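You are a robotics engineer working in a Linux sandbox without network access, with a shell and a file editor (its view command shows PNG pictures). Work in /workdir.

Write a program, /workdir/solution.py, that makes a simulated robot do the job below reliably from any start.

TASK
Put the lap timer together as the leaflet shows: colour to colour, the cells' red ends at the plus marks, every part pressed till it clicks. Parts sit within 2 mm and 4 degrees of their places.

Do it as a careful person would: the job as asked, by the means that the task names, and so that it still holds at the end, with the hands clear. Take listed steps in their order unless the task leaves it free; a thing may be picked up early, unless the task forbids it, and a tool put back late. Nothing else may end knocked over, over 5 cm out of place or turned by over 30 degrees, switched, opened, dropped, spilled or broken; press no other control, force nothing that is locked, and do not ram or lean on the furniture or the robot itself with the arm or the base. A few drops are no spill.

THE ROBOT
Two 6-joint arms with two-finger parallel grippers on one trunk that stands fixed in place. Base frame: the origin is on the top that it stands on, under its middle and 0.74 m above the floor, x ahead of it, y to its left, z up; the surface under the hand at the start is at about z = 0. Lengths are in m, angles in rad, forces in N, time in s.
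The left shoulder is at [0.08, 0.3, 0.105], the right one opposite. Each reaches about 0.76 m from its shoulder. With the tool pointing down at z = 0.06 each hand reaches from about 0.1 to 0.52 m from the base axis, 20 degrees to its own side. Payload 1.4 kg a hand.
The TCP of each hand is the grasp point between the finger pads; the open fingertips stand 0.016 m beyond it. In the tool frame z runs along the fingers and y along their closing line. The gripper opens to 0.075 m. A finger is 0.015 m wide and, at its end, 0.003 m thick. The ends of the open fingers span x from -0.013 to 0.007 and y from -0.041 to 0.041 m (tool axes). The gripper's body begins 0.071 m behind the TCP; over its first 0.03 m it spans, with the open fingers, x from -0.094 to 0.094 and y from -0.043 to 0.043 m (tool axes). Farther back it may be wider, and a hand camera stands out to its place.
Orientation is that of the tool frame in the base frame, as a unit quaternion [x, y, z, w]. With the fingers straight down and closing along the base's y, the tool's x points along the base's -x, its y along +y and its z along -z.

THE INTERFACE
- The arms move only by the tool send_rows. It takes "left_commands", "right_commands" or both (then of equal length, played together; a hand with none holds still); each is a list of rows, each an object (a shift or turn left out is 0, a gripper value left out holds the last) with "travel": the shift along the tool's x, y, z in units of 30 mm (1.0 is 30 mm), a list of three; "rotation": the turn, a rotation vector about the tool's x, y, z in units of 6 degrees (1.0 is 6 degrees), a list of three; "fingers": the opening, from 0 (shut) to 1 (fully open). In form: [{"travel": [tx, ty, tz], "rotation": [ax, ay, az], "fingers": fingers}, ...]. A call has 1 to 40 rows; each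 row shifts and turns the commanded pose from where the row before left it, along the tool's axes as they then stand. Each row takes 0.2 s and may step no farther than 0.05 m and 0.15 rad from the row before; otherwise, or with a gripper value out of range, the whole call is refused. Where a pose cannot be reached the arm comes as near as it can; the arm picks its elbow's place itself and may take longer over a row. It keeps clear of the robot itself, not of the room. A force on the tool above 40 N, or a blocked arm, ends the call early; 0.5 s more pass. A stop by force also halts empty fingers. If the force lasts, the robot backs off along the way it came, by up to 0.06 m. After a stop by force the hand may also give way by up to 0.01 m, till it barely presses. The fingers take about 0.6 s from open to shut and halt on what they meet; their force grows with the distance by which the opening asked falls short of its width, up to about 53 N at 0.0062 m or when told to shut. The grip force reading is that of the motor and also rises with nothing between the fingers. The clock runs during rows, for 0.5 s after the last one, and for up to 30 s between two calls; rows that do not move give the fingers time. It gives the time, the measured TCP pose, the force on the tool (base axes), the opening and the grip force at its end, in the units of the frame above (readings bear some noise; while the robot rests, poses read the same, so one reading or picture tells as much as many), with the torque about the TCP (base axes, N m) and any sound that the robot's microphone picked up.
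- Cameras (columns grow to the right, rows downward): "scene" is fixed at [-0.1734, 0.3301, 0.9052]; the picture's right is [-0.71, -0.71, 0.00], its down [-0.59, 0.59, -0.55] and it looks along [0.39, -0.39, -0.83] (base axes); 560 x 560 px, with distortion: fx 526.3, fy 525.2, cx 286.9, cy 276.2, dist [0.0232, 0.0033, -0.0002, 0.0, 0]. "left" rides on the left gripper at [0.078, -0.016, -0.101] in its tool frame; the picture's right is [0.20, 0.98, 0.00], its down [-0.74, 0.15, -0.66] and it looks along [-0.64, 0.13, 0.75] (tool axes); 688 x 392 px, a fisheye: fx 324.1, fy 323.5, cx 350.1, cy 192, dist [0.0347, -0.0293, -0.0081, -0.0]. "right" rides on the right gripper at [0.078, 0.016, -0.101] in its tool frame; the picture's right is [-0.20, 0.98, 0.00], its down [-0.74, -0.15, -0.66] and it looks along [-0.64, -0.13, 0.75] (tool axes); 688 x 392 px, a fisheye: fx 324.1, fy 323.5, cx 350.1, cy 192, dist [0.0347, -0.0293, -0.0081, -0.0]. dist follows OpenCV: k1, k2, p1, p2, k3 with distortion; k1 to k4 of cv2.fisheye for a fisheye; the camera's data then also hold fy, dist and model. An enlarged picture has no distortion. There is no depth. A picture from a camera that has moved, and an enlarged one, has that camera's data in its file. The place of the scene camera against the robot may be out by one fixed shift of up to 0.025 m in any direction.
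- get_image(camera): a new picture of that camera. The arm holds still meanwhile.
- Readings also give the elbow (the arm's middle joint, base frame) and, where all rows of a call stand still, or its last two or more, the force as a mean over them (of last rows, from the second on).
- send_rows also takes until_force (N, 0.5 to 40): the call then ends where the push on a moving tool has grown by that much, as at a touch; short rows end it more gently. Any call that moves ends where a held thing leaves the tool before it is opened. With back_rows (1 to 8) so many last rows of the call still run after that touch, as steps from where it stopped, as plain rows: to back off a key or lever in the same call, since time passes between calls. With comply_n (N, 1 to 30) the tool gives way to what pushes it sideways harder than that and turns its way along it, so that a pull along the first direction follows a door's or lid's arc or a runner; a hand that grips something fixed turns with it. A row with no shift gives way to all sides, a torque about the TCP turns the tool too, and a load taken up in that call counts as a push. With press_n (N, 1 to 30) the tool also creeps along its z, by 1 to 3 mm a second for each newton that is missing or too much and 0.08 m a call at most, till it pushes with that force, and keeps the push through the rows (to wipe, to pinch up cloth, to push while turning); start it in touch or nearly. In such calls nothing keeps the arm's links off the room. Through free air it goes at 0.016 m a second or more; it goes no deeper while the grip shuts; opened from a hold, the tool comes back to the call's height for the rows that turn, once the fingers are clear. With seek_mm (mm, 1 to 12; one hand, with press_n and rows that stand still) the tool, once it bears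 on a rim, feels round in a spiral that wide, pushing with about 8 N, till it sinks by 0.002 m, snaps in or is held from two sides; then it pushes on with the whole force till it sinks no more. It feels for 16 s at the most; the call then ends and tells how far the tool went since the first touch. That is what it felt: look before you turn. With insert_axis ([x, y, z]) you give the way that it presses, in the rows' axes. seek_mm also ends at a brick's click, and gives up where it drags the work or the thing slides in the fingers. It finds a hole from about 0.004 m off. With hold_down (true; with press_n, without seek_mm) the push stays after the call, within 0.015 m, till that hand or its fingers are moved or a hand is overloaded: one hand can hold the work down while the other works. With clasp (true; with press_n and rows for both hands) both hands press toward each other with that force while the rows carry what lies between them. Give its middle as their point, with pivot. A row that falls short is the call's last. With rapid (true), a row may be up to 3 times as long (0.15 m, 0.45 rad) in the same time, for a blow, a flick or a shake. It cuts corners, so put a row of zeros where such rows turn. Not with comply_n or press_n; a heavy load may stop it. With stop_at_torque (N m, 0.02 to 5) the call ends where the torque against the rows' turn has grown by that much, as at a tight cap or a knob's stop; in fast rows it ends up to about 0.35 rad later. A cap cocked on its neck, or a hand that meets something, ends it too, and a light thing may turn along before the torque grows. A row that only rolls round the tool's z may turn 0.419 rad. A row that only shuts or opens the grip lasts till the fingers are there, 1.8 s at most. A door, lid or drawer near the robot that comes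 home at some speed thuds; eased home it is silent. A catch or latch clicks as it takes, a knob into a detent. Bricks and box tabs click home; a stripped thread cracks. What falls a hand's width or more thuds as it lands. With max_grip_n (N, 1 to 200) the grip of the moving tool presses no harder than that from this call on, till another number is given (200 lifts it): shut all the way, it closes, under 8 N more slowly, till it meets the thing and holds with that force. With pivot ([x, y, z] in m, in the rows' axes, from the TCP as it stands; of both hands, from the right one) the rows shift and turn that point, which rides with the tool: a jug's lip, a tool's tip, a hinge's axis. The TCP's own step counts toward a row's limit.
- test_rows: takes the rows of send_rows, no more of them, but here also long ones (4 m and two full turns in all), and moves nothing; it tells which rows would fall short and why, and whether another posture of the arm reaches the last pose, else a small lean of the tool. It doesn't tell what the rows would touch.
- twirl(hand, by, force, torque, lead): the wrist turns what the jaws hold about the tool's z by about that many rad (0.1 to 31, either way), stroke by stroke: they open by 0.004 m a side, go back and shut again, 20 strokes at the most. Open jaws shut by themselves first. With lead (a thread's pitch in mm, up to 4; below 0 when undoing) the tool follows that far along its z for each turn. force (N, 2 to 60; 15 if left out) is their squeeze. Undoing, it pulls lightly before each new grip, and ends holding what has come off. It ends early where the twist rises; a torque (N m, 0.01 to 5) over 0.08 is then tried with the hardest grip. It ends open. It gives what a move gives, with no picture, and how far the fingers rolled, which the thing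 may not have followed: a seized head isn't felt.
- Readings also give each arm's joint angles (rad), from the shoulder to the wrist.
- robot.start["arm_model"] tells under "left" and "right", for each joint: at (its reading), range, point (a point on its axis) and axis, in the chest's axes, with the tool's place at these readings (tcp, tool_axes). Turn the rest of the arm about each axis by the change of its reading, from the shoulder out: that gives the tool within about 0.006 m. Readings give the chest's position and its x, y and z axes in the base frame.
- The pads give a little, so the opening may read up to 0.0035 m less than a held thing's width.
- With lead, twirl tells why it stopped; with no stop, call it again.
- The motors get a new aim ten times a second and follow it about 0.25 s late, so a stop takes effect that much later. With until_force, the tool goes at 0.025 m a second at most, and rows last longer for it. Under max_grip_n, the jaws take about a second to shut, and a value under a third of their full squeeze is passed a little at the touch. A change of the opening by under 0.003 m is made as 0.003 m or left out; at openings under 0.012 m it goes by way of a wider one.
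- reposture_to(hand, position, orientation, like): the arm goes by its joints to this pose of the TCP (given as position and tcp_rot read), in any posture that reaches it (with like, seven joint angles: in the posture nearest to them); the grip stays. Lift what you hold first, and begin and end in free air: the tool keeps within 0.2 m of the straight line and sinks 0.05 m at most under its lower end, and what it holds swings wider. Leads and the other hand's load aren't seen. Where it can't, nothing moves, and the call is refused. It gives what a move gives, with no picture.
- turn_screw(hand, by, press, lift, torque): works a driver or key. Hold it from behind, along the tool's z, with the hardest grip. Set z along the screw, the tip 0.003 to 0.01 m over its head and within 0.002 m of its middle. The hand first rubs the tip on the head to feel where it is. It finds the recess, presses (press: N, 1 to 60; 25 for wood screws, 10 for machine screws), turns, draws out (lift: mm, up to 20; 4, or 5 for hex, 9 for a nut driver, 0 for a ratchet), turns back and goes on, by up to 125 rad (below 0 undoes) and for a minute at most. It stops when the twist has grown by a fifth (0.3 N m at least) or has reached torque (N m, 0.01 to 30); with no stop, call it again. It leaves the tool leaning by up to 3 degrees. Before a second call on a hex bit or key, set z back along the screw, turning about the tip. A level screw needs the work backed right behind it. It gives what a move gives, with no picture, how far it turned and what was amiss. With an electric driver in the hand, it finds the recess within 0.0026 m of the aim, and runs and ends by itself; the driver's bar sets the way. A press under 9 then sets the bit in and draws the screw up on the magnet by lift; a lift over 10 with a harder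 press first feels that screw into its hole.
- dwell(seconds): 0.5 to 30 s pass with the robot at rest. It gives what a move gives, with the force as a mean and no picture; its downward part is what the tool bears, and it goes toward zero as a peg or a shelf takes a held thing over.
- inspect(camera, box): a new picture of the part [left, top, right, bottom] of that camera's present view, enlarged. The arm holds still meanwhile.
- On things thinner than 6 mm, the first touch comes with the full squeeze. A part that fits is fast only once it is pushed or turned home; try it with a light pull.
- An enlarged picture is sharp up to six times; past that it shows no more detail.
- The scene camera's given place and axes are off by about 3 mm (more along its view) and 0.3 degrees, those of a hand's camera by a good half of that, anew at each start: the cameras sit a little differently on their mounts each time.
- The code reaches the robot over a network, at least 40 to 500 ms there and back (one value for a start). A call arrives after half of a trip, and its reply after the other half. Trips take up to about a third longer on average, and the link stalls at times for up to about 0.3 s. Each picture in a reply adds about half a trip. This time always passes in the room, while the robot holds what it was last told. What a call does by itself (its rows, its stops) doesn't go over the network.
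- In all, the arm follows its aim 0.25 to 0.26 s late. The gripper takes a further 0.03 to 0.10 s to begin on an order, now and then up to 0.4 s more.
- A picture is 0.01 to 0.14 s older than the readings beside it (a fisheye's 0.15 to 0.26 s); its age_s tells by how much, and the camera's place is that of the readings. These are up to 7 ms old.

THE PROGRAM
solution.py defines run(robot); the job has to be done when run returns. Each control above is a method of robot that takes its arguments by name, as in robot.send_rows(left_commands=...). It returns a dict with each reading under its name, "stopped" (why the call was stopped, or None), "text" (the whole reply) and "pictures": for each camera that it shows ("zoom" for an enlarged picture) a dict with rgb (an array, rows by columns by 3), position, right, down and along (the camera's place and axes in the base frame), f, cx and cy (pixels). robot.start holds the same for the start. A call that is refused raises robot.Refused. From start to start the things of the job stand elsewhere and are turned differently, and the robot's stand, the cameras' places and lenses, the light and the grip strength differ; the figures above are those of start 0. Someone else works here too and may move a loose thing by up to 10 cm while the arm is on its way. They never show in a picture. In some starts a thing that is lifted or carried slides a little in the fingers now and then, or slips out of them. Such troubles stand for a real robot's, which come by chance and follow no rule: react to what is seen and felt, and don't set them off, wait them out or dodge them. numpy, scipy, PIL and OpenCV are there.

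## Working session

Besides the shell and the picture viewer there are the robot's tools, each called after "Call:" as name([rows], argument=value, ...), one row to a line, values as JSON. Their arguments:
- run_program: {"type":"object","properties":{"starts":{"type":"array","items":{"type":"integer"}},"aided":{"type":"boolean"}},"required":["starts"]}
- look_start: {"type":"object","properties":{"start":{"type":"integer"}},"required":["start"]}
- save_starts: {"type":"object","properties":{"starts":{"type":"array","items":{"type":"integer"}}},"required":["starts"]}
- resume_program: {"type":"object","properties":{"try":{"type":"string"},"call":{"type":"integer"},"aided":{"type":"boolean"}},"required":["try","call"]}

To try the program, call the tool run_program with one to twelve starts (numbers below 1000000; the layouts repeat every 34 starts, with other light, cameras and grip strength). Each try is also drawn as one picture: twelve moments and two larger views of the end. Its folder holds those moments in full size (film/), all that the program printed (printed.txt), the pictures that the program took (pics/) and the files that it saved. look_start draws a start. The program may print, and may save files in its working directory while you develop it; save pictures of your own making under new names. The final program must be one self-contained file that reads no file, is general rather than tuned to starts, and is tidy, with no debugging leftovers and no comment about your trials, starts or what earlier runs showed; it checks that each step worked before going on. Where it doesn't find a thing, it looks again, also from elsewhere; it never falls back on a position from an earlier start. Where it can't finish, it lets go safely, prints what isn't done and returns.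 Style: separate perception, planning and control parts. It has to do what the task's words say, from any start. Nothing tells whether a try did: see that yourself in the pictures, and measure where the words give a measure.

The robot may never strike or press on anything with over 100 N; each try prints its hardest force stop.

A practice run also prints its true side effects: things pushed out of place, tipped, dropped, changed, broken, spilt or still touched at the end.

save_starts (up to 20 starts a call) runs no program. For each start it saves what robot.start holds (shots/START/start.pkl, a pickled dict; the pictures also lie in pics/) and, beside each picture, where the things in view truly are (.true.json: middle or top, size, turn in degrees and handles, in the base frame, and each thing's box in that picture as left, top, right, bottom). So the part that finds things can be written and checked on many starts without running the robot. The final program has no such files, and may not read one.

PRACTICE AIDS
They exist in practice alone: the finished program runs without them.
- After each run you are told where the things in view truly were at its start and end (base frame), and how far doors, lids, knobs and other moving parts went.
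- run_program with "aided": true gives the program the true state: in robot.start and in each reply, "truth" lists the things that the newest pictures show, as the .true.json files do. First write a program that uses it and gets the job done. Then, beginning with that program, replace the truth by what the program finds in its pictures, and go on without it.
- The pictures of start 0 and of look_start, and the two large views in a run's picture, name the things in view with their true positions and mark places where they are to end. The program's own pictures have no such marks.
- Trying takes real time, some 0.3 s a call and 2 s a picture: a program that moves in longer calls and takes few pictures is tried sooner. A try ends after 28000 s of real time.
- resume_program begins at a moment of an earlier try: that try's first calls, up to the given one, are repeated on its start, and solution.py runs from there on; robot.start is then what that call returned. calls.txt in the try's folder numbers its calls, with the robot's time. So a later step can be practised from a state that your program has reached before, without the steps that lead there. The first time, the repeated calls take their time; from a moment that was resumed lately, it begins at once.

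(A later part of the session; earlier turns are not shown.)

```bash
cd /workdir; cat src/b_things.py src/g_bench.py src/f_calibration.py
```

```text
# ======================================================================================
# The things of the job (mm). The timer's axes: x along it from red to blue, y from the
# cells toward the receivers, z up.
# ======================================================================================

SOCKET_X = {"red": -72, "yellow": -24, "green": 24, "blue": 72}
HOLDER_X = (-62, 62)
PLATE, FLOOR, RIM, LID_HEIGHT = 13.0, 16.0, 22.3, 30.0
FAR_ROW, NEAR_ROW, PIN_ROW, SHAFT_ROW = 34, -34, 42, -40


def timer_base():
    def mark(colour, x, half_x, half_y):
        return block(colour, (x - half_x, x + half_x), (-54.2 - half_y, -54.2 + half_y), (FLOOR, FLOOR + 0.1))

    solids = [block("black", (-105, 105), (-66, 66), (3, PLATE), bevel=2),
              block("board", (-101.4, 101.4), (-62.4, 62.4), (PLATE, FLOOR)),
              block("white", (-17.4, 17.4), (NEAR_ROW - 21.4, NEAR_ROW + 21.4), (FLOOR, RIM))]
    for colour, x in SOCKET_X.items():
        solids.append(block(colour, (x - 14.4, x + 14.4), (FAR_ROW - 20.4, FAR_ROW + 20.4), (FLOOR, RIM)))
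    for x in HOLDER_X:
        solids += [mark("red", x + 26, 5.2, 1.3), mark("red", x + 26, 1.3, 5.2), mark("white", x - 26, 5.2, 1.3),
                   block("black", (x - 36, x + 36), (NEAR_ROW - 9.6, NEAR_ROW + 9.6), (FLOOR, FLOOR + 1))]
        for end in (-1, 1):
            solids.append(block("black", (x + 33 * end, x + 36 * end), (NEAR_ROW - 12.2, NEAR_ROW + 12.2),
                                (FLOOR, 30.8)))
            solids += [block("black", (x + 22 * end, x + 33 * end), (NEAR_ROW + 9.6 * k, NEAR_ROW + 12.2 * k),
                             (FLOOR, 26.9)) for k in (-1, 1)]
    return Shape(solids)


def leaflet_stand():
    def sheet(colour, half_width, low, high, front, back, **options):
        up, behind = np.array([0, 0.5, 0.866]), np.array([0, 0.866, -0.5])
        return Solid(colour, [(x, -96.5, 2) + s * up + t * behind for x in (-half_width, half_width)
                              for s in (low, high) for t in (front, back)], **options)

    return Shape([sheet("white", 210, 0, 304, 0, 3), sheet("any", 204, 6, 298, -0.1, 0, traced=False),
                  block("grey", (-210, 210), (-94, 96.5), (0, 2), traced=False)])


BASE, LEAFLET = timer_base(), leaflet_stand()
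PEG_BLOCK = Shape([block("wood", (-105, 105), (-20, 20), (0, 8), creases=True),
                   *(rod("wood", 3, (8, 22), (x, 0)) for x in SOCKET_X.values())])
CELL_REST = Shape([block("wood", (-40, 40), (-46, 46), (0, 4), creases=True),
                   *(rod("wood", 3, (4, 8), spot) for spot in itertools.product((-28, 28), (-37, -15, 15, 37)))])

PINCH = np.array([2, 0, 10]) * MM  # the point of the tool that is brought to a part's grip point
FINGERTIP = np.array([2, 0, 16.3]) * MM


class Grip:
    """The tool's pose in a part's axes, the width that it spans, and whether it may seat the part."""

    def __init__(self, pose, width, seats):
        self.pose, self.width, self.seats = pose, width, seats


def grips(closing, point, width, leans, seats=False, top=Z):
    """Grips across one axis; they come from the part's top, leaning about that axis by these degrees."""
    found = []
    for lean, flip in itertools.product(leans, (1, -1)):
        along = turn(lean * DEG * closing) @ -top
        rotation = frame_from(along, np.cross(flip * closing, along))
        found.append(Grip(pose_of(rotation, np.array(point) * MM - rotation @ PINCH), width * MM, seats))
    return found


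class Kind:
    """A sort of part: its shape, tell-tale colours, ways to lie (its upward axis) and grips.

    It may be set down in the first `placings` ways, and let go up to `topple` degrees short of them.
    It first meets the timer `entry` mm above its seat, and once it is `catch` mm above, a push brings it home;
    `button` is where it is pushed. `twins` are the poses, in its own axes, that it is easily mistaken for."""

    def __init__(self, name, solids, keys, ups, grips, entry, catch, button, placings=1, topple=0, round=False,
                 twins=()):
        self.name, self.shape, self.keys, self.grips = name, Shape(solids), keys, grips
        self.entry, self.catch, self.button = entry * MM, catch * MM, np.array(button) * MM
        self.placings, self.topple, self.round, self.twins = placings, topple, round, twins
        self.rests = [self.lying(unit(up)) for up in ups]

    def lying(self, up):
        """The pose in which it rests on the table with this axis upward and its middle over the origin."""
        rotation = turn(turn_between(up, Z) if up[2] > -0.999 else np.pi * X)
        middle = rotation @ self.shape.middle
        return pose_of(rotation, (-middle[0], -middle[1], -(self.shape.points @ rotation[2]).min()))


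ALL_ROUND, FROM_ABOVE, FROM_THE_SIDES = range(-170, 181, 10), range(-20, 21, 10), (-110, -90, -70, 70, 90, 110)


def receiver(colour):
    solids = [block(colour, (-11, 11), (-17, 17), (0, 22), bevel=1, creases=True),
              rod("brass", 3, (22, 42), (0, 8), bevel=2), rod("brass", 4, (22, 24), (0, 8), traced=False),
              block("any", (-7, 7), (-14, -1), (22, 22.1), traced=False)]
    return Kind(f"{colour} receiver", solids, [colour], [Z, X, -X, Y, -Y],
                grips(X, (0, 0, 17.5), 22, FROM_ABOVE, True) + grips(Y, (0, 0, 17.5), 34, FROM_ABOVE, True)
                + grips(Y, (0, 0, 11), 34, ALL_ROUND) + grips(X, (0, 0, 11), 22, ALL_ROUND)
                + grips(Z, (0, -9, 11), 22, FROM_THE_SIDES, top=Y),
                entry=RIM - FLOOR, catch=3, button=(0, -5, 22), placings=3, topple=24)


def aerial(colour):
    paint = "pale green" if colour == "green" else colour
    solids = [rod("gloss", 6.9, (0, 15.8), bevel=0.3), rod(paint, 6.9, (15.8, 22)),
              rod("gloss", (6.9, 4.8), (22, 28.3)), rod("gloss", 4.8, (28.3, 48)), rod(paint, (4.8, 9), (48, 51.5)),
              rod(paint, 9, (51.5, 60)), rod(paint, 9, (60, 66), bevel=2.5)]
    return Kind(f"{colour} aerial", solids, [colour], [X + 0.04 * Z, Z, -Z],
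                grips(Y, (0, 0, 57), 18, (0, 8, 16), True) + grips(Y, (0, 0, 57), 18, range(25, 71, 5))
                + grips(Y, (0, 0, 57), 18, range(80, 181, 10))
                + grips(Y, (0, 0, 14), 14, range(70, 131, 10)) + grips(Y, (0, 0, 38), 9.6, range(70, 111, 20)),
                entry=11, catch=5, button=(0, 0, 66), placings=2, round=True)


def lid():
    top = LID_HEIGHT
    solids = [block("grey", (-105, 105), (-66, 66), (0, top), bevel=1, creases=True),
              block("black", (-31.6, 31.6), (-6.6, 6.6), (top, 47.8), bevel=2),
              rod("any", 4, (top, top + 0.15), (0, SHAFT_ROW))]
    for colour, x in SOCKET_X.items():
        solids += [rod(colour, 12.75, (top, top + 0.05), (x, PIN_ROW)), rod("grey", 8, (top, top + 0.1), (x, PIN_ROW)),
                   rod("any", 4, (top, top + 0.15), (x, PIN_ROW))]
    solids += [block("any", (x - 32, x + 32), (-58, -22), (top, top + 0.1), traced=False) for x in (-64, 64)]
    return Kind("lid", solids, [], [Z], grips(Y, (0, 0, 40), 13, range(-30, 31, 10), True), entry=20,
                catch=2.5, button=(0, 0, 47.8))


RECEIVERS = {colour: receiver(colour) for colour in SOCKET_X}
AERIALS = {colour: aerial(colour) for colour in SOCKET_X}
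LID = lid()
CELL = Kind("cell", [rod("purple", 9.05, (-32.5, 21.2), bevel=0.8), rod("red", 9.05, (21.2, 32), bevel=0.8)],
            ["purple"], [X, Z, -Z],
            [grip for z in (0, -9, 9) for grip in grips(Y, (0, 0, z), 18, range(60, 121, 10), True)]
            + [grip for z in (-22, 22) for grip in grips(Y, (0, 0, z), 18, range(0, 181, 15))],
            entry=14, catch=8, button=(-9, 0, 0), topple=24, round=True)
PROCESSOR = Kind("processor",
                 [block("steel", (-13.7, 13.7), (-17.7, 17.7), (1.5, 19), bevel=0.9, creases=True),
                  block("slate", (-14, 14), (-18, 18), (0, 1.5), bevel=0.2),
                  rod("any", 3, (20.8, 39.5), (0, 6), bevel=1.5), rod("black", 3.9, (19, 20.8), (0, 6))],
                 ["grey", "navy"], [Z, X, -X, Y, -Y],
                 grips(X, (0, 0, 16.5), 28, FROM_ABOVE, True) + grips(Y, (0, 0, 16.5), 36, FROM_ABOVE, True)
                 + grips(Y, (0, 0, 11), 36, ALL_ROUND) + grips(X, (0, 0, 11), 28, ALL_ROUND)
                 + grips(Z, (0, -11, 9.5), 19, FROM_THE_SIDES, top=Y),
                 entry=RIM - FLOOR, catch=3, button=(0, -5, 19), placings=3, topple=24,
                 twins=[spin_about(9.5 * MM * Z, np.pi * axis) for axis in (0 * X, X, Y, Z)])
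KNOB = Kind("knob", [rod("orange", 11, (0, 15.8), bevel=1.2, creases=True),
                     rod("black", 3.4, (-0.1, 0), traced=False)],
            ["orange"], [Z, X, -Z], grips(Y, (0, 0, 10), 22, range(0, 31, 10), True)
            + grips(Y, (0, 0, 8), 22, range(40, 181, 10)),
            entry=12, catch=7, button=(0, 0, 15.8), placings=2, topple=24, round=True)
SMALL_KINDS = [CELL, KNOB, *RECEIVERS.values(), *AERIALS.values(), PROCESSOR]
GROUNDS = [PEG_BLOCK, CELL_REST, BASE, LID.shape]  # what a small part may lie on


class Part:
    """One part of the timer: its seat in the timer's axes, and what is known of its whereabouts."""

    def __init__(self, kind, x, y, z, rotation=np.eye(3)):
        self.kind, self.seat = kind, pose_of(rotation, np.array([x, y, z]) * MM)
        self.pose = None
        self.state = "loose"  # then "held", "placed" (on its seat but not yet home) and "seated"
        self.troubles = self.takings = self.presses = 0


def leaflet_steps():
    """The leaflet's steps in their order; each is a list of parts."""
    deck = PLATE + LID_HEIGHT + 1
    return [[Part(RECEIVERS[colour], x, FAR_ROW, FLOOR) for colour, x in SOCKET_X.items()],
            [Part(CELL, x, NEAR_ROW, FLOOR + 10, turn(Y * np.pi / 2)) for x in HOLDER_X],
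            [Part(PROCESSOR, 0, NEAR_ROW, FLOOR, turn(Z * np.pi))],
            [Part(LID, 0, 0, PLATE)],
            [Part(AERIALS[colour], x, PIN_ROW, deck + 3) for colour, x in SOCKET_X.items()],
            [Part(KNOB, 0, SHAFT_ROW, deck)]]




# ======================================================================================
# What is known of the work table
# ======================================================================================

class Bench:
    """The table's corners, what has been seen of it, and the poses of the base, the parts and the other things."""

    SPOTS = np.stack(np.meshgrid(np.arange(-0.3, 1, 0.01), np.arange(-1, 1, 0.01), 0, indexing="ij"), -1)[:, :, 0]

    def __init__(self):
        self.steps = leaflet_steps()
        self.parts = [part for step in self.steps for part in step]
        self.table = np.array([[-0.05, -0.42], [0.49, 0.42]])  # at first just the room that the hands start in
        self.wood = np.zeros(self.SPOTS.shape[:2], bool)
        self.doubt = np.ones(self.SPOTS.shape[:2], np.float32)  # how likely a missing part is to lie there
        self.base = None
        self.fixtures = {}

    def things(self, *left_out):
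        """Shapes and poses of all that stands on the table, but for the parts or shapes named."""
        things = [(part.kind.shape, part.pose) for part in self.parts
                  if part.pose is not None and part.state != "held" and part not in left_out]
        return things + [(shape, pose) for shape, pose in [(BASE, self.base), *self.fixtures.items()]
                         if pose is not None and shape not in left_out]

    def mounted(self):
        return [part for part in self.parts if part.state in ("placed", "seated")]

    def timer_face(self):
        """The shape by which the timer is known, the lid once that is on and else the base, and its pose in the timer."""
        return next(((LID.shape, part.seat) for part in self.mounted() if part.kind is LID), (BASE, np.eye(4)))

    def move_timer(self, pose):
        self.base = flat_pose(*pose[:2, 3], heading(pose[:3, 0]))
        for part in self.mounted():
            part.pose = self.base @ part.seat

    def on_table(self, points, margin=0.0):
        return np.all((points[..., :2] > self.table[0] + margin) & (points[..., :2] < self.table[1] - margin), -1)

    def measure_table(self, view):
        """Widen the table to the wood that a view shows."""
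        self.wood |= view.sample((view.mask("wood") > 0.5) & ~view.cover(view.blockers), view.project(self.SPOTS))
        solid = cv2.morphologyEx(self.wood.astype(np.uint8), cv2.MORPH_OPEN, np.ones((5, 5)))
        count, labels, boxes, _ = cv2.connectedComponentsWithStats(cv2.dilate(solid, np.ones((3, 3))))
        if count > 1:
            spots = self.SPOTS[(labels == 1 + boxes[1:, 4].argmax()) & (solid > 0), :2]
            for axis in (0, 1):
                lines, counts = np.unique(spots[:, axis], return_counts=True)
                ends = lines[counts >= min(12, counts.max())][[0, -1]] + (0.01, -0.01)
                self.table[:, axis] = np.sort([*self.table[:, axis], *ends])[[0, -1]]

    def note_seen(self, view):
        """Lower the doubt where a view shows the table sharply, and well away from whatever is in its way."""
        clear = ~view.cover(view.blockers + [entry for entry in self.fixtures.items() if entry[0] is LEAFLET],
                            0.03 * view.f)
        pixels = view.project(self.SPOTS)
        self.doubt[view.sample(clear, pixels) & view.shows(pixels, 30) & (view.scale(self.SPOTS) > 1 / MM)] *= 0.15

    def suspect(self, point, radius, weight):
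        self.doubt += weight * np.exp(-np.sum((self.SPOTS - point)[..., :2] ** 2, -1) / radius ** 2)

    def most_doubtful(self, tried):
        """The point of the table within reach around which a missing part is most likely to lie."""
        reach = np.min([np.linalg.norm(self.SPOTS - foot_of(side), axis=-1) for side in MIRROR], axis=0)
        doubt = self.doubt * (self.on_table(self.SPOTS, 0.02) & (reach < 0.62))
        doubt *= Terrain(self.things() + STANDS, self.table).height(self.SPOTS, 0) < 0.045
        gain = cv2.GaussianBlur(doubt, (0, 0), 6) * np.sqrt(doubt)
        for point in tried:
            gain *= 1 - 0.8 * np.exp(-np.sum((self.SPOTS - point) ** 2, -1) / 0.07 ** 2)
        return self.SPOTS.reshape(-1, 3)[gain.argmax()]

    def missing(self):
        return [part for part in self.parts if part.pose is None]


# ======================================================================================
# Perception: where the arms and the cameras truly are
# ======================================================================================

def tool_reading(reply, side):
    return pose_of(Rotation.from_quat(reply[f"{side}_tcp_rot"]).as_matrix(), reply[f"{side}_position"])


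class Rig:
    """The errors of the arms' readings and of the cameras' places, learnt from sightings of the timer's base."""

    ARM_SPREAD = np.r_[np.array([0.7, 0.7, 0.7, 4, 1.5, 2.5]) * DEG, [4 * MM] * 3, [0.5 * DEG] * 2,
                       [1.5 * MM] * 3, [0.25 * DEG] * 3]
    SPREAD = np.r_[ARM_SPREAD, ARM_SPREAD, 1, 1, 10]

    def __init__(self, start):
        self.homes = {side: tool_reading(start, side) for side in MIRROR}
        self.given_mounts = {side: inverse(self.homes[side]) @ camera_pose(start["pictures"][side]) for side in MIRROR}
        self.builds, self.mounts, self.sightings = {}, {}, []
        self.adopt(np.zeros(len(self.SPREAD)))

    def adopt(self, values):
        self.values = values
        for side, own in zip(MIRROR, values[:34].reshape(2, -1)):
            build = Build(side, pose_of(turn([*own[9:11], 0]), foot_of(side)), own[:6])
            build.foot[:3, 3] += (self.homes[side] - build.true_pose(self.homes[side]))[:3, 3] + own[6:9]
            self.builds[side], self.mounts[side] = build, nudged(self.given_mounts[side], own[11:])
        self.base = flat_pose(*values[34:])

    def camera(self, name, given):
        """The true pose of a camera whose pose is given as this."""
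        if name == "scene":
            return given
        return self.builds[name].true_pose(given @ inverse(self.given_mounts[name])) @ self.mounts[name]

    def learn(self, name, view, fit):
        """Take in one more sighting of the base, and explain all of them anew."""
        lever = fit.pose[:3, 3] - view.eye
        wobble = stiffness(0.6, 0.2, about=-0.6 * lever)
        weight = np.linalg.cholesky(np.linalg.inv(fit.covariance + np.linalg.inv(wobble))).T
        if not self.sightings:
            self.values[34:] = *fit.pose[:2, 3], heading(fit.pose[:3, 0])
        self.sightings.append((name, view.given, inverse(view.camera) @ fit.pose, weight))
        found = least_squares(self.misfits, self.values / self.SPREAD, loss="soft_l1", f_scale=2.5, max_nfev=12)
        self.adopt(found.x * self.SPREAD)

    def misfits(self, scaled):
        self.adopt(scaled * self.SPREAD)
        return np.concatenate([scaled] + [weight @ difference(self.camera(name, given) @ seen, self.base)
                                          for name, given, seen, weight in self.sightings])

    def sighted(self, name):
        return sum(sighting[0] == name for sighting in self.sightings)
```

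```bash
cd /workdir; cat src/h_space.py src/e_finding.py
```

```text
# ======================================================================================
# Planning: free space, paths through it, and places to look from
# ======================================================================================

def spaced(low, high, step):
    return np.linspace(low, high, int(np.ceil((high - low) / step)) + 1)


def alike(tools, tool):
    """Whether poses of the tool are nearly the same as this one."""
    change = tools - tool
    return (np.linalg.norm(change[..., :3, 3], axis=-1) < 0.015) & (np.linalg.norm(change[..., :3, :3], axis=(-2, -1)) < 0.3)


def effort_between(start, end):
    return np.abs((end - start) * [2, 2, 1.5, 1, 1, 0.7]).max(-1)


def posture_line(corners):
    return np.vstack([np.linspace(a, b, int(effort_between(a, b) / 0.05) + 2) for a, b in zip(corners, corners[1:])])


@functools.cache
def finger_probes(width, opening):
    """Points of the tool on the fingers' ends, and in the room that they sweep in shutting to a width."""
    sections = (16, -3, 3), (9, -9, 4.6), (2, -16, 6.2), (-8, -25, 8.5), (-20, -35, 13)
    return np.array([(x * MM, side * y, z * MM) for z, back, thick in sections for x in spaced(back, 7.5, 7)
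                     for y in (width / 2, opening / 2 + thick * MM) for side in (-1, 1)])


@functools.cache
def body_probes(side, opening):
    """Points of the tool on the fingers' roots, the gripper's body and its camera."""
    half = opening / MM / 2
    reach = max(43, half + 26)
    points = [(x, k * y, -37) for x in spaced(-50, 9, 15) for y in (half, half + 18) for k in (-1, 1)]
    points += itertools.product(spaced(-96, 10, 16), spaced(-reach, reach, 16), [-55])
    points += itertools.product((-96, 10), spaced(-reach, reach, 30), (-72, -90))
    points += itertools.product((-95, -70), (-20, 0, 20), [-110])
    points += [(-44 + 30 * np.cos(a), 30 * np.sin(a), z) for a in evenly(8) for z in (-110, -140, -170, -200)]
    points += itertools.product(spaced(10, 70, 15), (-12, 12), [-107])
    points += itertools.product((73, 89, 105), 16 * MIRROR[side] + np.array([-16, 0, 16]), (-96, -128))
    return np.array(points) * MM


def hand_probes(side, opening, load=None):
    return np.vstack([body_probes(side, opening), finger_probes(opening, opening)] + ([] if load is None else [load]))


@functools.cache
def hand_balls(side, opening):
    """Balls (middle and radius) that fill the hand."""
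    half = opening / MM / 2
    pairs = (0, half - 5, 5, 12), (-15, half - 2, -25, 29), (-78, max(half, 20) + 2, -72, 31), (-5, half + 2, -72, 26)
    return MM * np.array([(x, k * y, z, radius) for x, y, z, radius in pairs for k in (-1, 1)]
                         + [(89, 16 * MIRROR[side], -112, 19), (45, 0, -112, 12), (-44, 0, -110, 42)])


@functools.cache
def shape_probes(shape):
    """Points all over the box that holds a shape."""
    low, high = shape.points.min(0), shape.points.max(0)
    return np.array(list(itertools.product(*(spaced(a, b, 0.02) for a, b in zip(low, high)))))


class Terrain:
    """The height of all that stands on the table, as maps in which it is widened by several margins (mm).

    Walls rise from the table's far and right edges."""

    CELL, CORNER, CELLS, MARGINS = 2 * MM, np.array([-0.5, -1.1]), np.array([750, 1100]), (0, 4, 8, 20, 50)

    def __init__(self, things, table):
        self.table, heights = table, np.full(self.CELLS, 2, np.float32)
        (_, right), (far, _) = self.cells(table)
        heights[:far, right:] = 0
        for shape, pose in things:
            for solid in shape.solids:
                self.stamp(heights, solid, pose)
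        self.maps = {0: heights}
        for step in range(1, self.MARGINS[-1] // 2 + 1):
            heights = cv2.dilate(heights, cv2.getStructuringElement(step % 2, (3, 3)))
            if 2 * step in self.MARGINS:
                self.maps[2 * step] = heights

    def cells(self, points):
        return np.clip(((points[..., :2] - self.CORNER) / self.CELL + 0.5).astype(np.int32), 0, self.CELLS - 1)

    def stamp(self, heights, solid, pose):
        points = carry(pose, solid.points)
        (i0, j0), (i1, j1) = self.cells(points.min(0) - self.CELL), self.cells(points.max(0) + self.CELL)
        spots = np.stack(np.mgrid[i0:i1 + 1, j0:j1 + 1], -1) * self.CELL + self.CORNER - pose[:2, 3]
        normals = solid.planes[:, :3] @ pose[:3, :3].T
        rise = np.where(np.abs(normals[:, 2]) < 1e-4, 1e-4, normals[:, 2])
        levels = (MM * np.hypot(*normals[:, :2].T) - solid.planes[:, 3] - spots @ normals[:, :2].T) / rise + pose[2, 3]
        top, bottom = levels[..., rise > 0].min(-1), levels[..., rise < 0].max(-1)
        window = heights[i0:i1 + 1, j0:j1 + 1]
        np.maximum(window, np.where(top > bottom, np.minimum(top, points[:, 2].max()), 0), out=window)

    def height(self, points, margin):
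        cells = self.cells(points)
        return self.maps[margin][cells[..., 0], cells[..., 1]]

    def gap(self, points, margin):
        """For each set of points, the least height of one of them over what lies within the margin of it."""
        return (points[..., 2] - self.height(points, margin)).min(-1)

    def wall_gap(self, points):
        return np.minimum(self.table[1, 0] - points[..., 0], points[..., 1] - self.table[0, 1]).min(-1)

    def fall_risk(self, points):
        """For each set of points, how bad it would be if a thing there fell: from high, onto others, or off the table."""
        middle = points.mean(-2)
        inside = np.minimum(middle[..., :2] - self.table[0], self.table[1] - middle[..., :2]).min(-1)
        return points[..., 2].min(-1) / 0.04 + 2 * (self.height(middle, 20) > 0.01) + np.maximum(0.16 - inside, 0) / 0.02


class Space:
    """The room that one arm has, among the things on the table and the robot's other parts."""

    def __init__(self, build, terrain, bars, barred):
        """The bars stand for the robot's other parts; `barred` are tool poses that have proved out of reach."""
        self.build, self.terrain, self.side, self.barred = build, terrain, build.side, barred
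        self.bars = [np.array(column) for column in zip(*bars)]

    def arm_gap(self, joints, tools, opening, load=None):
        """How far the links are from the things, and the links, the hand and its load from the robot itself."""
        shoulder, elbow, forearm_end, wrist, motor = np.moveaxis(self.build.knuckles(joints), -2, 0)
        links = np.stack([*np.linspace(elbow, forearm_end, 4), wrist, motor], 1)
        girths = np.array([0.045, 0.04, 0.04, 0.05, 0.045, 0.038])
        balls = hand_balls(self.side, opening)
        if load is not None:
            balls = np.vstack([balls, [(*point, 0.012) for point in load[::1 + len(load) // 50]]])
        hand, radii = carry(tools, balls[:, :3]), balls[:, 3]
        starts, ends, thickness = self.bars
        others = gaps_to_segment(np.hstack([links, hand])[:, :, None], starts, ends) - thickness
        column = gaps_to_segment(hand, foot_of(self.side), shoulder[:, None]) - 0.046
        upper_arm = gaps_to_segment(hand, shoulder[:, None], elbow[:, None]) - 0.042
        forearm = gaps_to_segment(hand, elbow[:, None], forearm_end[:, None]) - 0.035
        return np.minimum.reduce([self.terrain.gap(links, 50) - 0.045, self.terrain.wall_gap(links) - 0.06,
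                                  (others.min(2) - np.r_[girths, radii]).min(1),
                                  (np.minimum.reduce([column, upper_arm, forearm]) - radii).min(1)])

    def stance_costs(self, tools, opening):
        """What it costs to hold each of these tool poses, the fingers' ends aside; infinite where it can't be."""
        joints = self.build.joints(tools)
        slack, costs = self.build.slack(joints), np.full(len(tools), np.inf)
        for tool in self.barred:
            slack[alike(tools, tool)] = 0
        chosen = np.flatnonzero(slack > 0.04)
        body = carry(tools[chosen], body_probes(self.side, opening))
        fits = self.terrain.gap(body, 8) > 4 * MM
        chosen, body = chosen[fits], body[fits]
        gap = self.arm_gap(joints[chosen], tools[chosen], opening)
        cramped = (np.clip(1 - self.terrain.gap(body, 20) / 0.015, 0, 1) + np.clip(1 - gap / 0.02, 0, 1)
                   + np.clip(1 - slack[chosen] / 0.2, 0, 1))
        costs[chosen] = np.where(gap > 0, 0.4 * cramped, np.inf)
        return costs

    def is_clear(self, tools, opening, load=None):
        return self.terrain.gap(carry(tools, hand_probes(self.side, opening, load)), 8) > 8 * MM

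    def clear_above(self, tool, height, opening, load=None):
        """The lowest pose, at least this high over a tool pose, in which the hand and its load are well clear."""
        tools = over(tool, height + np.arange(0, 0.09, 0.01))
        clear = self.is_clear(tools, opening, load) & np.isfinite(self.stance_costs(tools, opening))
        return tools[clear.argmax()] if clear.any() else None

    def paths(self, start, goal, opening, load=None):
        """Free ways between two postures as lists of postures, the best first. The load is a set of tool points."""
        lift, probes = np.eye(6)[1], hand_probes(self.side, opening, load)
        simple = [(start - a * lift, goal - b * lift) for a, b in itertools.product((0, 0.12, 0.3, 0.6), repeat=2)]
        random = np.random.default_rng(0).normal(size=(120, 2, 6)) * 0.3 + [0, -0.4, 0, 0, 0, 0]
        families = [(posture_line([start, *detour, goal]) for detour in detours)
                    for detours in (simple, [start, goal] + random, (start + goal) / 2 + 1.5 * random)]
        if load is not None:
            families[0] = itertools.chain(families[0], self.low_ways(start, goal, probes))
        for family in families:
            found = [(self.passage_cost(joints, probes, opening, load), joints) for joints in family]
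            yield from (joints for cost, joints in sorted(found, key=lambda entry: entry[0])[:3] if np.isfinite(cost))

    def low_ways(self, start, goal, probes):
        """Ways that bend to one side or the other and rise only over what lies in their path."""
        first, last = self.build.tool(np.array([start, goal]))
        span = (last - first)[:3, 3]
        for bend in (0, -0.05, 0.05, -0.1, 0.1, -0.17, 0.17):
            count = 3 + int(max((length(span) + 2 * abs(bend)) / 0.012, effort_between(start, goal) / 0.05))
            shares = np.linspace(0, 1, count)[:, None]
            tools = self.build.tool(start + shares * (goal - start))
            tools[:, :3, 3] = first[:3, 3] + shares * span + bend * np.sin(np.pi * shares) * unit(np.cross(Z, span))
            needs = np.clip(0.016 - self.terrain.gap(carry(tools, probes), 20), 0, 0.2)
            tools[:, 2, 3] += (needs - 0.005 * count * np.abs(shares - shares.T)).max(1)
            yield np.vstack([start, self.build.joints(tools), goal])

    def passage_cost(self, joints, probes, opening, load):
        """A price on a way's length and risks; no posture may be worse off than the ends are, nor touch anything."""
        if self.build.slack(joints).min() < min(self.build.slack(joints[[0, -1]]).min(), 0.02):
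            return np.inf
        tools = self.build.tool(joints)
        points = carry(tools, probes)
        for gap, least in ((self.terrain.gap(points, 8), 5 * MM), (self.arm_gap(joints, tools, opening, load), 0)):
            if gap.min() < min(gap[0] - MM, gap[-1] - MM, least):
                return np.inf
        steps, wide = effort_between(joints[:-1], joints[1:]), self.terrain.gap(points, 20)
        if load is None:
            price, wide = steps.sum(), np.minimum(wide, points[..., 2].min(1) - 0.04) - 0.01
        else:
            price = steps @ (1 + self.terrain.fall_risk(carry(tools[1:], load)))
        return price + 0.4 * np.sum(np.clip(0.6 - wide / 0.025, 0, 1) ** 2 + np.clip(1 - gap / 0.015, 0, 1) ** 2)

    def viewpoints(self, mount, target, distance, screens):
        """Postures that show a point from about this distance, with the lines of sight and the costs."""
        tilts = [0 * X] + [tilt * DEG * turn(a * Z) @ X for tilt in (14, 28, 42, 56) for a in evenly(12)]
        rolls = spin(np.pi * X) @ spins(2, evenly(18))
        frames = np.concatenate([spin(tilt) @ rolls for tilt in tilts])
        stretches = np.repeat((0.8, 1, 1.3, 1.8), len(frames))
        frames = np.tile(frames, (4, 1, 1))
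        sights = frames[:, :3, 2].copy()
        frames[:, :3, 3] = target - sights * (distance * stretches)[:, None]
        tools = frames @ spins(0, -18 * DEG) @ inverse(mount)
        costs = self.stance_costs(tools, FULL_OPENING) + 3 * np.abs(np.log(stretches)) + 5 * (1 + sights[:, 2])
        chosen = np.flatnonzero(np.isfinite(costs))
        hand = carry(tools[chosen], hand_probes(self.side, FULL_OPENING))
        chosen = chosen[(self.terrain.gap(hand, 20) > 0.01) & (hand[..., 2].min(1) > 0.06)]
        for shape, pose in screens:
            depth, _ = shape.cast(carry(inverse(pose), target + 0.01 * Z), -sights[chosen] @ pose[:3, :3])
            chosen = chosen[depth > distance * stretches[chosen]]
        return self.build.joints(tools[chosen]), sights[chosen], costs[chosen]


# ======================================================================================
# Perception: finding things in pictures
# ======================================================================================

def blobs(view, colour, hidden, busy=None):
    """Middles (pixels) and areas (square mm) of the patches of one colour, the largest first.

    Where the picture is `busy`, narrow strips of the colour are passed over."""
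    mask = ((view.mask(colour) > 0.6) & ~hidden).astype(np.uint8)
    if busy is not None:
        width = int(0.01 * view.scale(view.on_level(view.size / 2, 0.02))) + 1
        closed = cv2.morphologyEx(mask, cv2.MORPH_CLOSE, np.ones((width // 4 + 1,) * 2))
        mask[busy] = cv2.morphologyEx(closed, cv2.MORPH_OPEN, cv2.getStructuringElement(2, (width, width)))[busy]
    _, _, boxes, middles = cv2.connectedComponentsWithStats(mask)
    spots = view.on_level(middles[1:], 0.015)
    areas = boxes[1:, 4] * ((spots - view.eye) @ view.camera[:3, 2] / view.f / MM) ** 2
    return [(middles[1 + i], areas[i]) for i in np.argsort(-areas) if boxes[1 + i, 4] > 8]


def find_marked(view, shape, others, levels=(0,), riders=()):
    """The base or the lid, known by its row of four coloured marks; a Fit or None.

    It stands at one of the levels. Riders are things that it bears, with their poses in its axes."""
    marks = {s.colour: s.points.mean(0) for s in shape.solids if s.colour in SOCKET_X and s.points[0, 1] > 0}
    hidden = view.cover([thing for thing in others if thing[0] is LEAFLET] + view.blockers)
    patches = {colour: np.reshape([pixel for pixel, area in blobs(view, colour, hidden) if 40 < area < 1600][:12], (-1, 2))
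               for colour in marks}
    guesses = []
    for level, (a, b) in itertools.product(levels, itertools.combinations(marks, 2)):
        seen = {colour: view.on_level(patches[colour], mark[2] + level) for colour, mark in marks.items()}
        for p, q in itertools.product(seen[a], seen[b]):
            if abs(length(q - p) / length(marks[b] - marks[a]) - 1) < 0.2:
                pose = flat_pose(0, 0, heading(q - p))
                pose[:3, 3] = (p + q) / 2 - carry(pose, (marks[a] + marks[b]) / 2)
                misses = [np.linalg.norm(seen[c] - carry(pose, marks[c]), axis=1).min(initial=1) for c in marks]
                guesses.append((np.exp(-(np.array(misses) / 0.012) ** 2).sum(), pose))
    guesses.sort(key=lambda guess: -guess[0])
    tried = []
    for _, pose in guesses:
        if len(tried) < 5 and all(length(difference(pose, other) * [1, 1, 1, 0, 0, 0.1]) > 0.008 for other in tried):
            tried.append(pose)
            near = [*others, *((rider, pose @ place) for rider, place in riders)]
            fit = Fit([view], shape, pose, stiffness(15, 8), 0.012 * view.scale(pose[:3, 3]), others=near, count=600)
            if fit.quality > 0.6 and fit.count > 120 and agreement(view, shape, fit.pose, near)[0] > 0.6:
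                return fit
    return None


def agreement(view, shape, pose, others):
    """How well the picture has a shape's colours where it shows, the area of that (square mm), and its share."""
    pixels = view.project(carry(pose, shape.points))
    low, high = np.clip([pixels.min(0), pixels.max(0)], -view.size, 2 * view.size)
    grid = np.stack(np.meshgrid(*np.linspace(low, high, 44).T), -1).reshape(-1, 2)
    rays = view.rays(grid)
    whole = np.isfinite(view.first_hit([(shape, pose)], rays)[0])
    grid, rays = grid[whole & view.shows(grid)], rays[whole & view.shows(grid)]
    _, thing, _, colours = view.first_hit([(shape, pose), *others, *view.blockers], rays)
    telling = (thing == 0) & (colours != ANY)
    likes = likeness(view.sample(view.hsv(), grid[telling]), colours[telling])
    area = np.prod((high - low) / 43) / (view.scale(carry(pose, shape.middle)) * MM) ** 2
    return likes.sum() / max(len(likes), 1), area * len(likes), np.sum(thing == 0) / max(whole.sum(), 1)


def find_leaflet(views, others):
    """The leaflet, known by its pale printed sheet with wood before its foot; a pose or None."""
    def on_sheet(xs, heights):
        return [(x, -96.5 + 0.5 * s, 2 + 0.866 * s) for x in xs for s in heights]

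    along = np.linspace(-195, 195, 9)
    probes = (on_sheet(along, (15, 70, 140, 210, 270)), on_sheet((-235, 235), (40, 100, 160, 220, 280)),
              [(x, -112, 0) for x in np.linspace(-220, 220, 14)])
    grid = itertools.product(np.arange(0.4, 0.9, 0.012), np.arange(-0.5, 0.5, 0.015), np.arange(-114, -65, 6) * DEG)
    x, y, angle = np.array(list(grid)).T
    poses = spins(2, angle)
    poses[:, 0, 3], poses[:, 1, 3] = x, y
    scores = np.zeros(len(poses))
    for view in views:
        free, wood = ~view.cover([*others, *view.blockers]), view.mask("wood")
        pale = np.minimum(view.mask("white"), 1 - wood)
        grain = np.abs(view.blurred(0.8) - view.blurred(2.4)).mean(2) * cv2.erode(1 - wood, np.ones((5, 5))) * free
        printed = np.minimum(cv2.GaussianBlur(pale, (0, 0), 2), cv2.GaussianBlur(grain, (0, 0), 8) / 0.01)
        for points, mask in zip(probes, (2 * (printed - 0.5), 0.5 * (0.5 - printed), wood - 0.6)):
            pixels = view.project(carry(poses, np.array(points) * MM))
            scores += view.sample(mask * free, pixels).mean(1)
    fit = Fit(views, LEAFLET, poses[scores.argmax()], stiffness((20, 20, 3), (1, 1, 5)), 20, others=others)
    return fit.pose if scores.max() > 0.5 and fit.quality > 0.25 else None


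class RidgeMap:
    """A plan of the table that shows where there are sharp edges in the wood, as a mean over many views."""

    CELL = 2 * MM
    SPOTS = np.stack(np.meshgrid(np.arange(-0.1, 0.7, CELL), np.arange(-0.8, 0.8, CELL), 0.005, indexing="ij"), -1)[:, :, 0]

    def __init__(self):
        self.sums, self.counts = np.zeros((2, *self.SPOTS.shape[:2]), np.float32)

    def add(self, view, things):
        scale = view.scale(view.on_level(view.size / 2, 0)) * MM
        light = np.log(view.rgb.mean(2) + 0.03)
        fine, coarse = (cv2.GaussianBlur(light, (0, 0), max(width, width * scale / 1.6)) for width in (0.75, 2))
        h, s, v = np.moveaxis(view.hsv(), -1, 0)
        wood = (h > 18) & (h < 48) & (s > 0.2) & (s < 0.72) & (v > 0.12) & ~view.cover(things + view.blockers, 3)
        wood = cv2.erode(wood.astype(np.uint8), np.ones((2 * int(3 * scale) + 1,) * 2))
        pixels = view.project(self.SPOTS)
        seen = view.sample(wood, pixels) * (view.scale(self.SPOTS) > 1 / MM)
        self.sums += seen * view.sample(np.minimum(cv2.dilate(np.abs(fine - coarse), np.ones((3, 3))) / 0.06, 1), pixels)
        self.counts += seen

    def find(self, shape):
        """The pose of a wooden slab with pegs, or None."""
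        plan = (self.sums - 0.25 * self.counts) / np.maximum(self.counts, 1)
        half, reach = shape.solids[0].points.max(0)[:2], int(shape.radius / self.CELL) + 8
        spots = (np.indices((2 * reach + 1,) * 2).transpose(1, 2, 0) - reach) * self.CELL
        pegs, padded = np.array([solid.profile[:2] for solid in shape.solids[1:]]), np.pad(plan, reach)
        best, pose = 0.25, None
        for angle in np.arange(0, 180, 2) * DEG:
            local = spots @ turn(angle * Z)[:2, :2]
            off_rim = np.abs((np.abs(local) - half).max(-1))
            edges = np.exp(-(np.minimum(off_rim, np.linalg.norm(local[:, :, None] - pegs, axis=-1).min(-1)) / 0.002) ** 2)
            plain = np.abs(off_rim - 0.009) < 0.003
            template = (edges / edges.sum() - plain / plain.sum()).astype(np.float32)
            _, score, _, spot = cv2.minMaxLoc(cv2.matchTemplate(padded, template, cv2.TM_CCORR))
            if score > best:
                best, pose = score, flat_pose(*self.SPOTS[spot[::-1]][:2], angle)
        print("   slab", round(best, 2), pose is not None and (pose[:2, 3], heading(pose[:3, 0]) / DEG))
        return pose


def poses_by_colour(view, kind, pixel, hidden, level):
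    """Poses in which a part that lies near this pixel would show its colours as they are there, the best first."""
    shape, inner, outer = kind.shape, 21, 42
    cell = shape.radius * view.scale(view.on_level(pixel, level + 0.01)) / 18
    warp = np.column_stack([np.eye(2) * cell, pixel - outer * cell])

    def patch(image):
        return cv2.warpAffine(image, warp, (2 * outer + 1,) * 2, flags=cv2.INTER_LINEAR | cv2.WARP_INVERSE_MAP)

    hsv = cv2.cvtColor(patch(view.blurred(max(1.0, round(cell / 2.5)))), cv2.COLOR_RGB2HSV)
    free = patch((~hidden).astype(np.float32))
    maps = {colour: (likeness(hsv, colour) - 0.45) * free
            for colour in {GREY, *shape.colours, *SHADED[shape.colours]} - {STEEL, ANY}}
    rays = view.rays(pixel + cell * (np.indices((2 * inner + 1,) * 2)[::-1].reshape(2, -1).T - inner))
    found = []
    for rest in kind.rests:
        for pose in spins(2, evenly(1 if kind.round and abs(rest[2, 2]) > 0.9 else 24)) @ raised(rest, level):
            height = carry(pose, shape.middle)[2]
            pose[:2, 3] += view.on_level(pixel, height)[:2]
            colours = view.first_hit([(shape, pose)], rays)[3].reshape(2 * inner + 1, -1)
            score = sum(cv2.matchTemplate(fitting, (colours == colour).astype(np.float32), cv2.TM_CCORR)
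                        for colour, fitting in maps.items() if colour in colours)
            _, best, _, spot = cv2.minMaxLoc(score)
            moved = view.on_level(pixel + cell * (np.array(spot) + inner - outer), height) - view.on_level(pixel, height)
            found.append((best, shift(moved) @ pose))
    return [pose for best, pose in sorted(found, key=lambda entry: -entry[0]) if best > 0]


def support(points, things):
    """The height of the things, or else of the table, under each point."""
    eye = points.mean(0) + 3 * Z
    rays = unit(points - eye)
    depths = [shape.cast(carry(inverse(pose), eye), rays @ pose[:3, :3])[0] for shape, pose in things]
    return np.maximum(eye[2] + rays[:, 2] * np.min(depths, axis=0, initial=np.inf), 0)


def settled(shape, pose, eye, things):
    """A pose moved along the line of sight till the shape rests on what is under it, if it nearly does."""
    points = carry(pose, np.vstack([shape.points] + [(s.points + s.points[::-1]) / 2 for s in shape.solids]))
    middle = carry(pose, shape.middle)
    points[:, :2] += 3 * MM * unit((middle - points)[:, :2])
    gap = np.min(points[:, 2] - support(points, things))
    return shift(-gap * (middle - eye) / (middle - eye)[2]) @ pose if -7 * MM < gap < 4 * MM else pose


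class Sighting:
    """A part fitted to a view, with measures of how well it accounts for what is seen."""

    def __init__(self, view, kind, guess, others, belief=None, reach=0.005):
        middle = guess[:3, :3] @ kind.shape.middle
        if belief is None:
            perched = kind is LID or support(carry(guess, kind.shape.points), others).max() > MM
            belief = stiffness((12, 12, 8 if perched else 3), (12, 12, 15) if perched else (4, 4, 15), about=middle)
        scale = view.scale(guess[:3, 3] + middle)
        self.kind, self.view = kind, view
        self.fit = Fit([view], kind.shape, guess, belief, max(5.0, reach * scale), others=others,
                       count=600 if kind is LID else 260)
        self.pose = self.fit.pose
        self.fill, area, self.share = agreement(view, kind.shape, self.pose, others)
        self.merit = (self.fill - 0.45) * area + 6 * (self.fit.quality - 0.45) * self.fit.extent / MM
        self.good = self.fit.quality > 0.58 and self.fill > 0.68 and self.share > 0.4 and self.fit.count > 15


def recognise(view, kinds, pixel, others):
    """Sightings of the ways in which a part of these kinds may lie at a pixel."""
    rays = view.rays([pixel])
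    depth, number, _, _ = view.first_hit([(shape, raised(pose, 0.012)) for shape, pose in others], rays)
    level = max(view.eye[2] + rays[0, 2] * depth[0] - 0.012, 0) if np.isfinite(depth[0]) else 0
    hidden = view.cover([thing for i, thing in enumerate(others) if not level or i != number[0]] + view.blockers)
    sightings = [Sighting(view, kind, guess, others) for kind in kinds
                 for guess in poses_by_colour(view, kind, pixel, hidden, level)[:8 if level else 5]]
    for first in sorted(sightings, key=lambda sighting: -sighting.merit)[:2]:
        sightings += [Sighting(view, first.kind, first.pose @ twin, others) for twin in first.kind.twins]
    return sightings


def best_of(sightings):
    best = max(sightings, key=lambda sighting: sighting.merit, default=None)
    return best if best and best.good else None


def find_parts(view, kinds, others, grounds, wanted):
    """Sightings of parts of these kinds, on the table where `wanted` (a test on points) holds or on those
    of the other things that are `grounds`; and the spots of their colours that remain unexplained."""
    found, others, riddles = [], list(others), []
    margin = 0.004 * view.scale(view.on_level(view.size / 2, 0))
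    claimed = view.cover([thing for thing in others if thing[0] not in grounds] + view.blockers, margin)
    busy = view.cover([thing for thing in others if thing[0] in grounds], margin)
    patches = [(area, colour, pixel) for colour in sorted({key for kind in kinds for key in kind.keys})
               for pixel, area in blobs(view, colour, claimed, busy)
               if 50 < area < 2000 and wanted(view.on_level(pixel, 0.012))]
    for _, colour, pixel in sorted(patches, key=lambda patch: (patch[1] not in VIVID, -patch[0]))[:20]:
        if not view.sample(view.cover([(s.kind.shape, s.pose) for s in found], 2), pixel):
            sighting = best_of(recognise(view, [kind for kind in SMALL_KINDS if colour in kind.keys], pixel, others))
            if sighting and sighting.share > 0.65:
                found.append(sighting)
                others.append((sighting.kind.shape, sighting.pose))
            elif colour in VIVID:
                riddles.append(view.on_level(pixel, 0.012))
    return found, riddles
```

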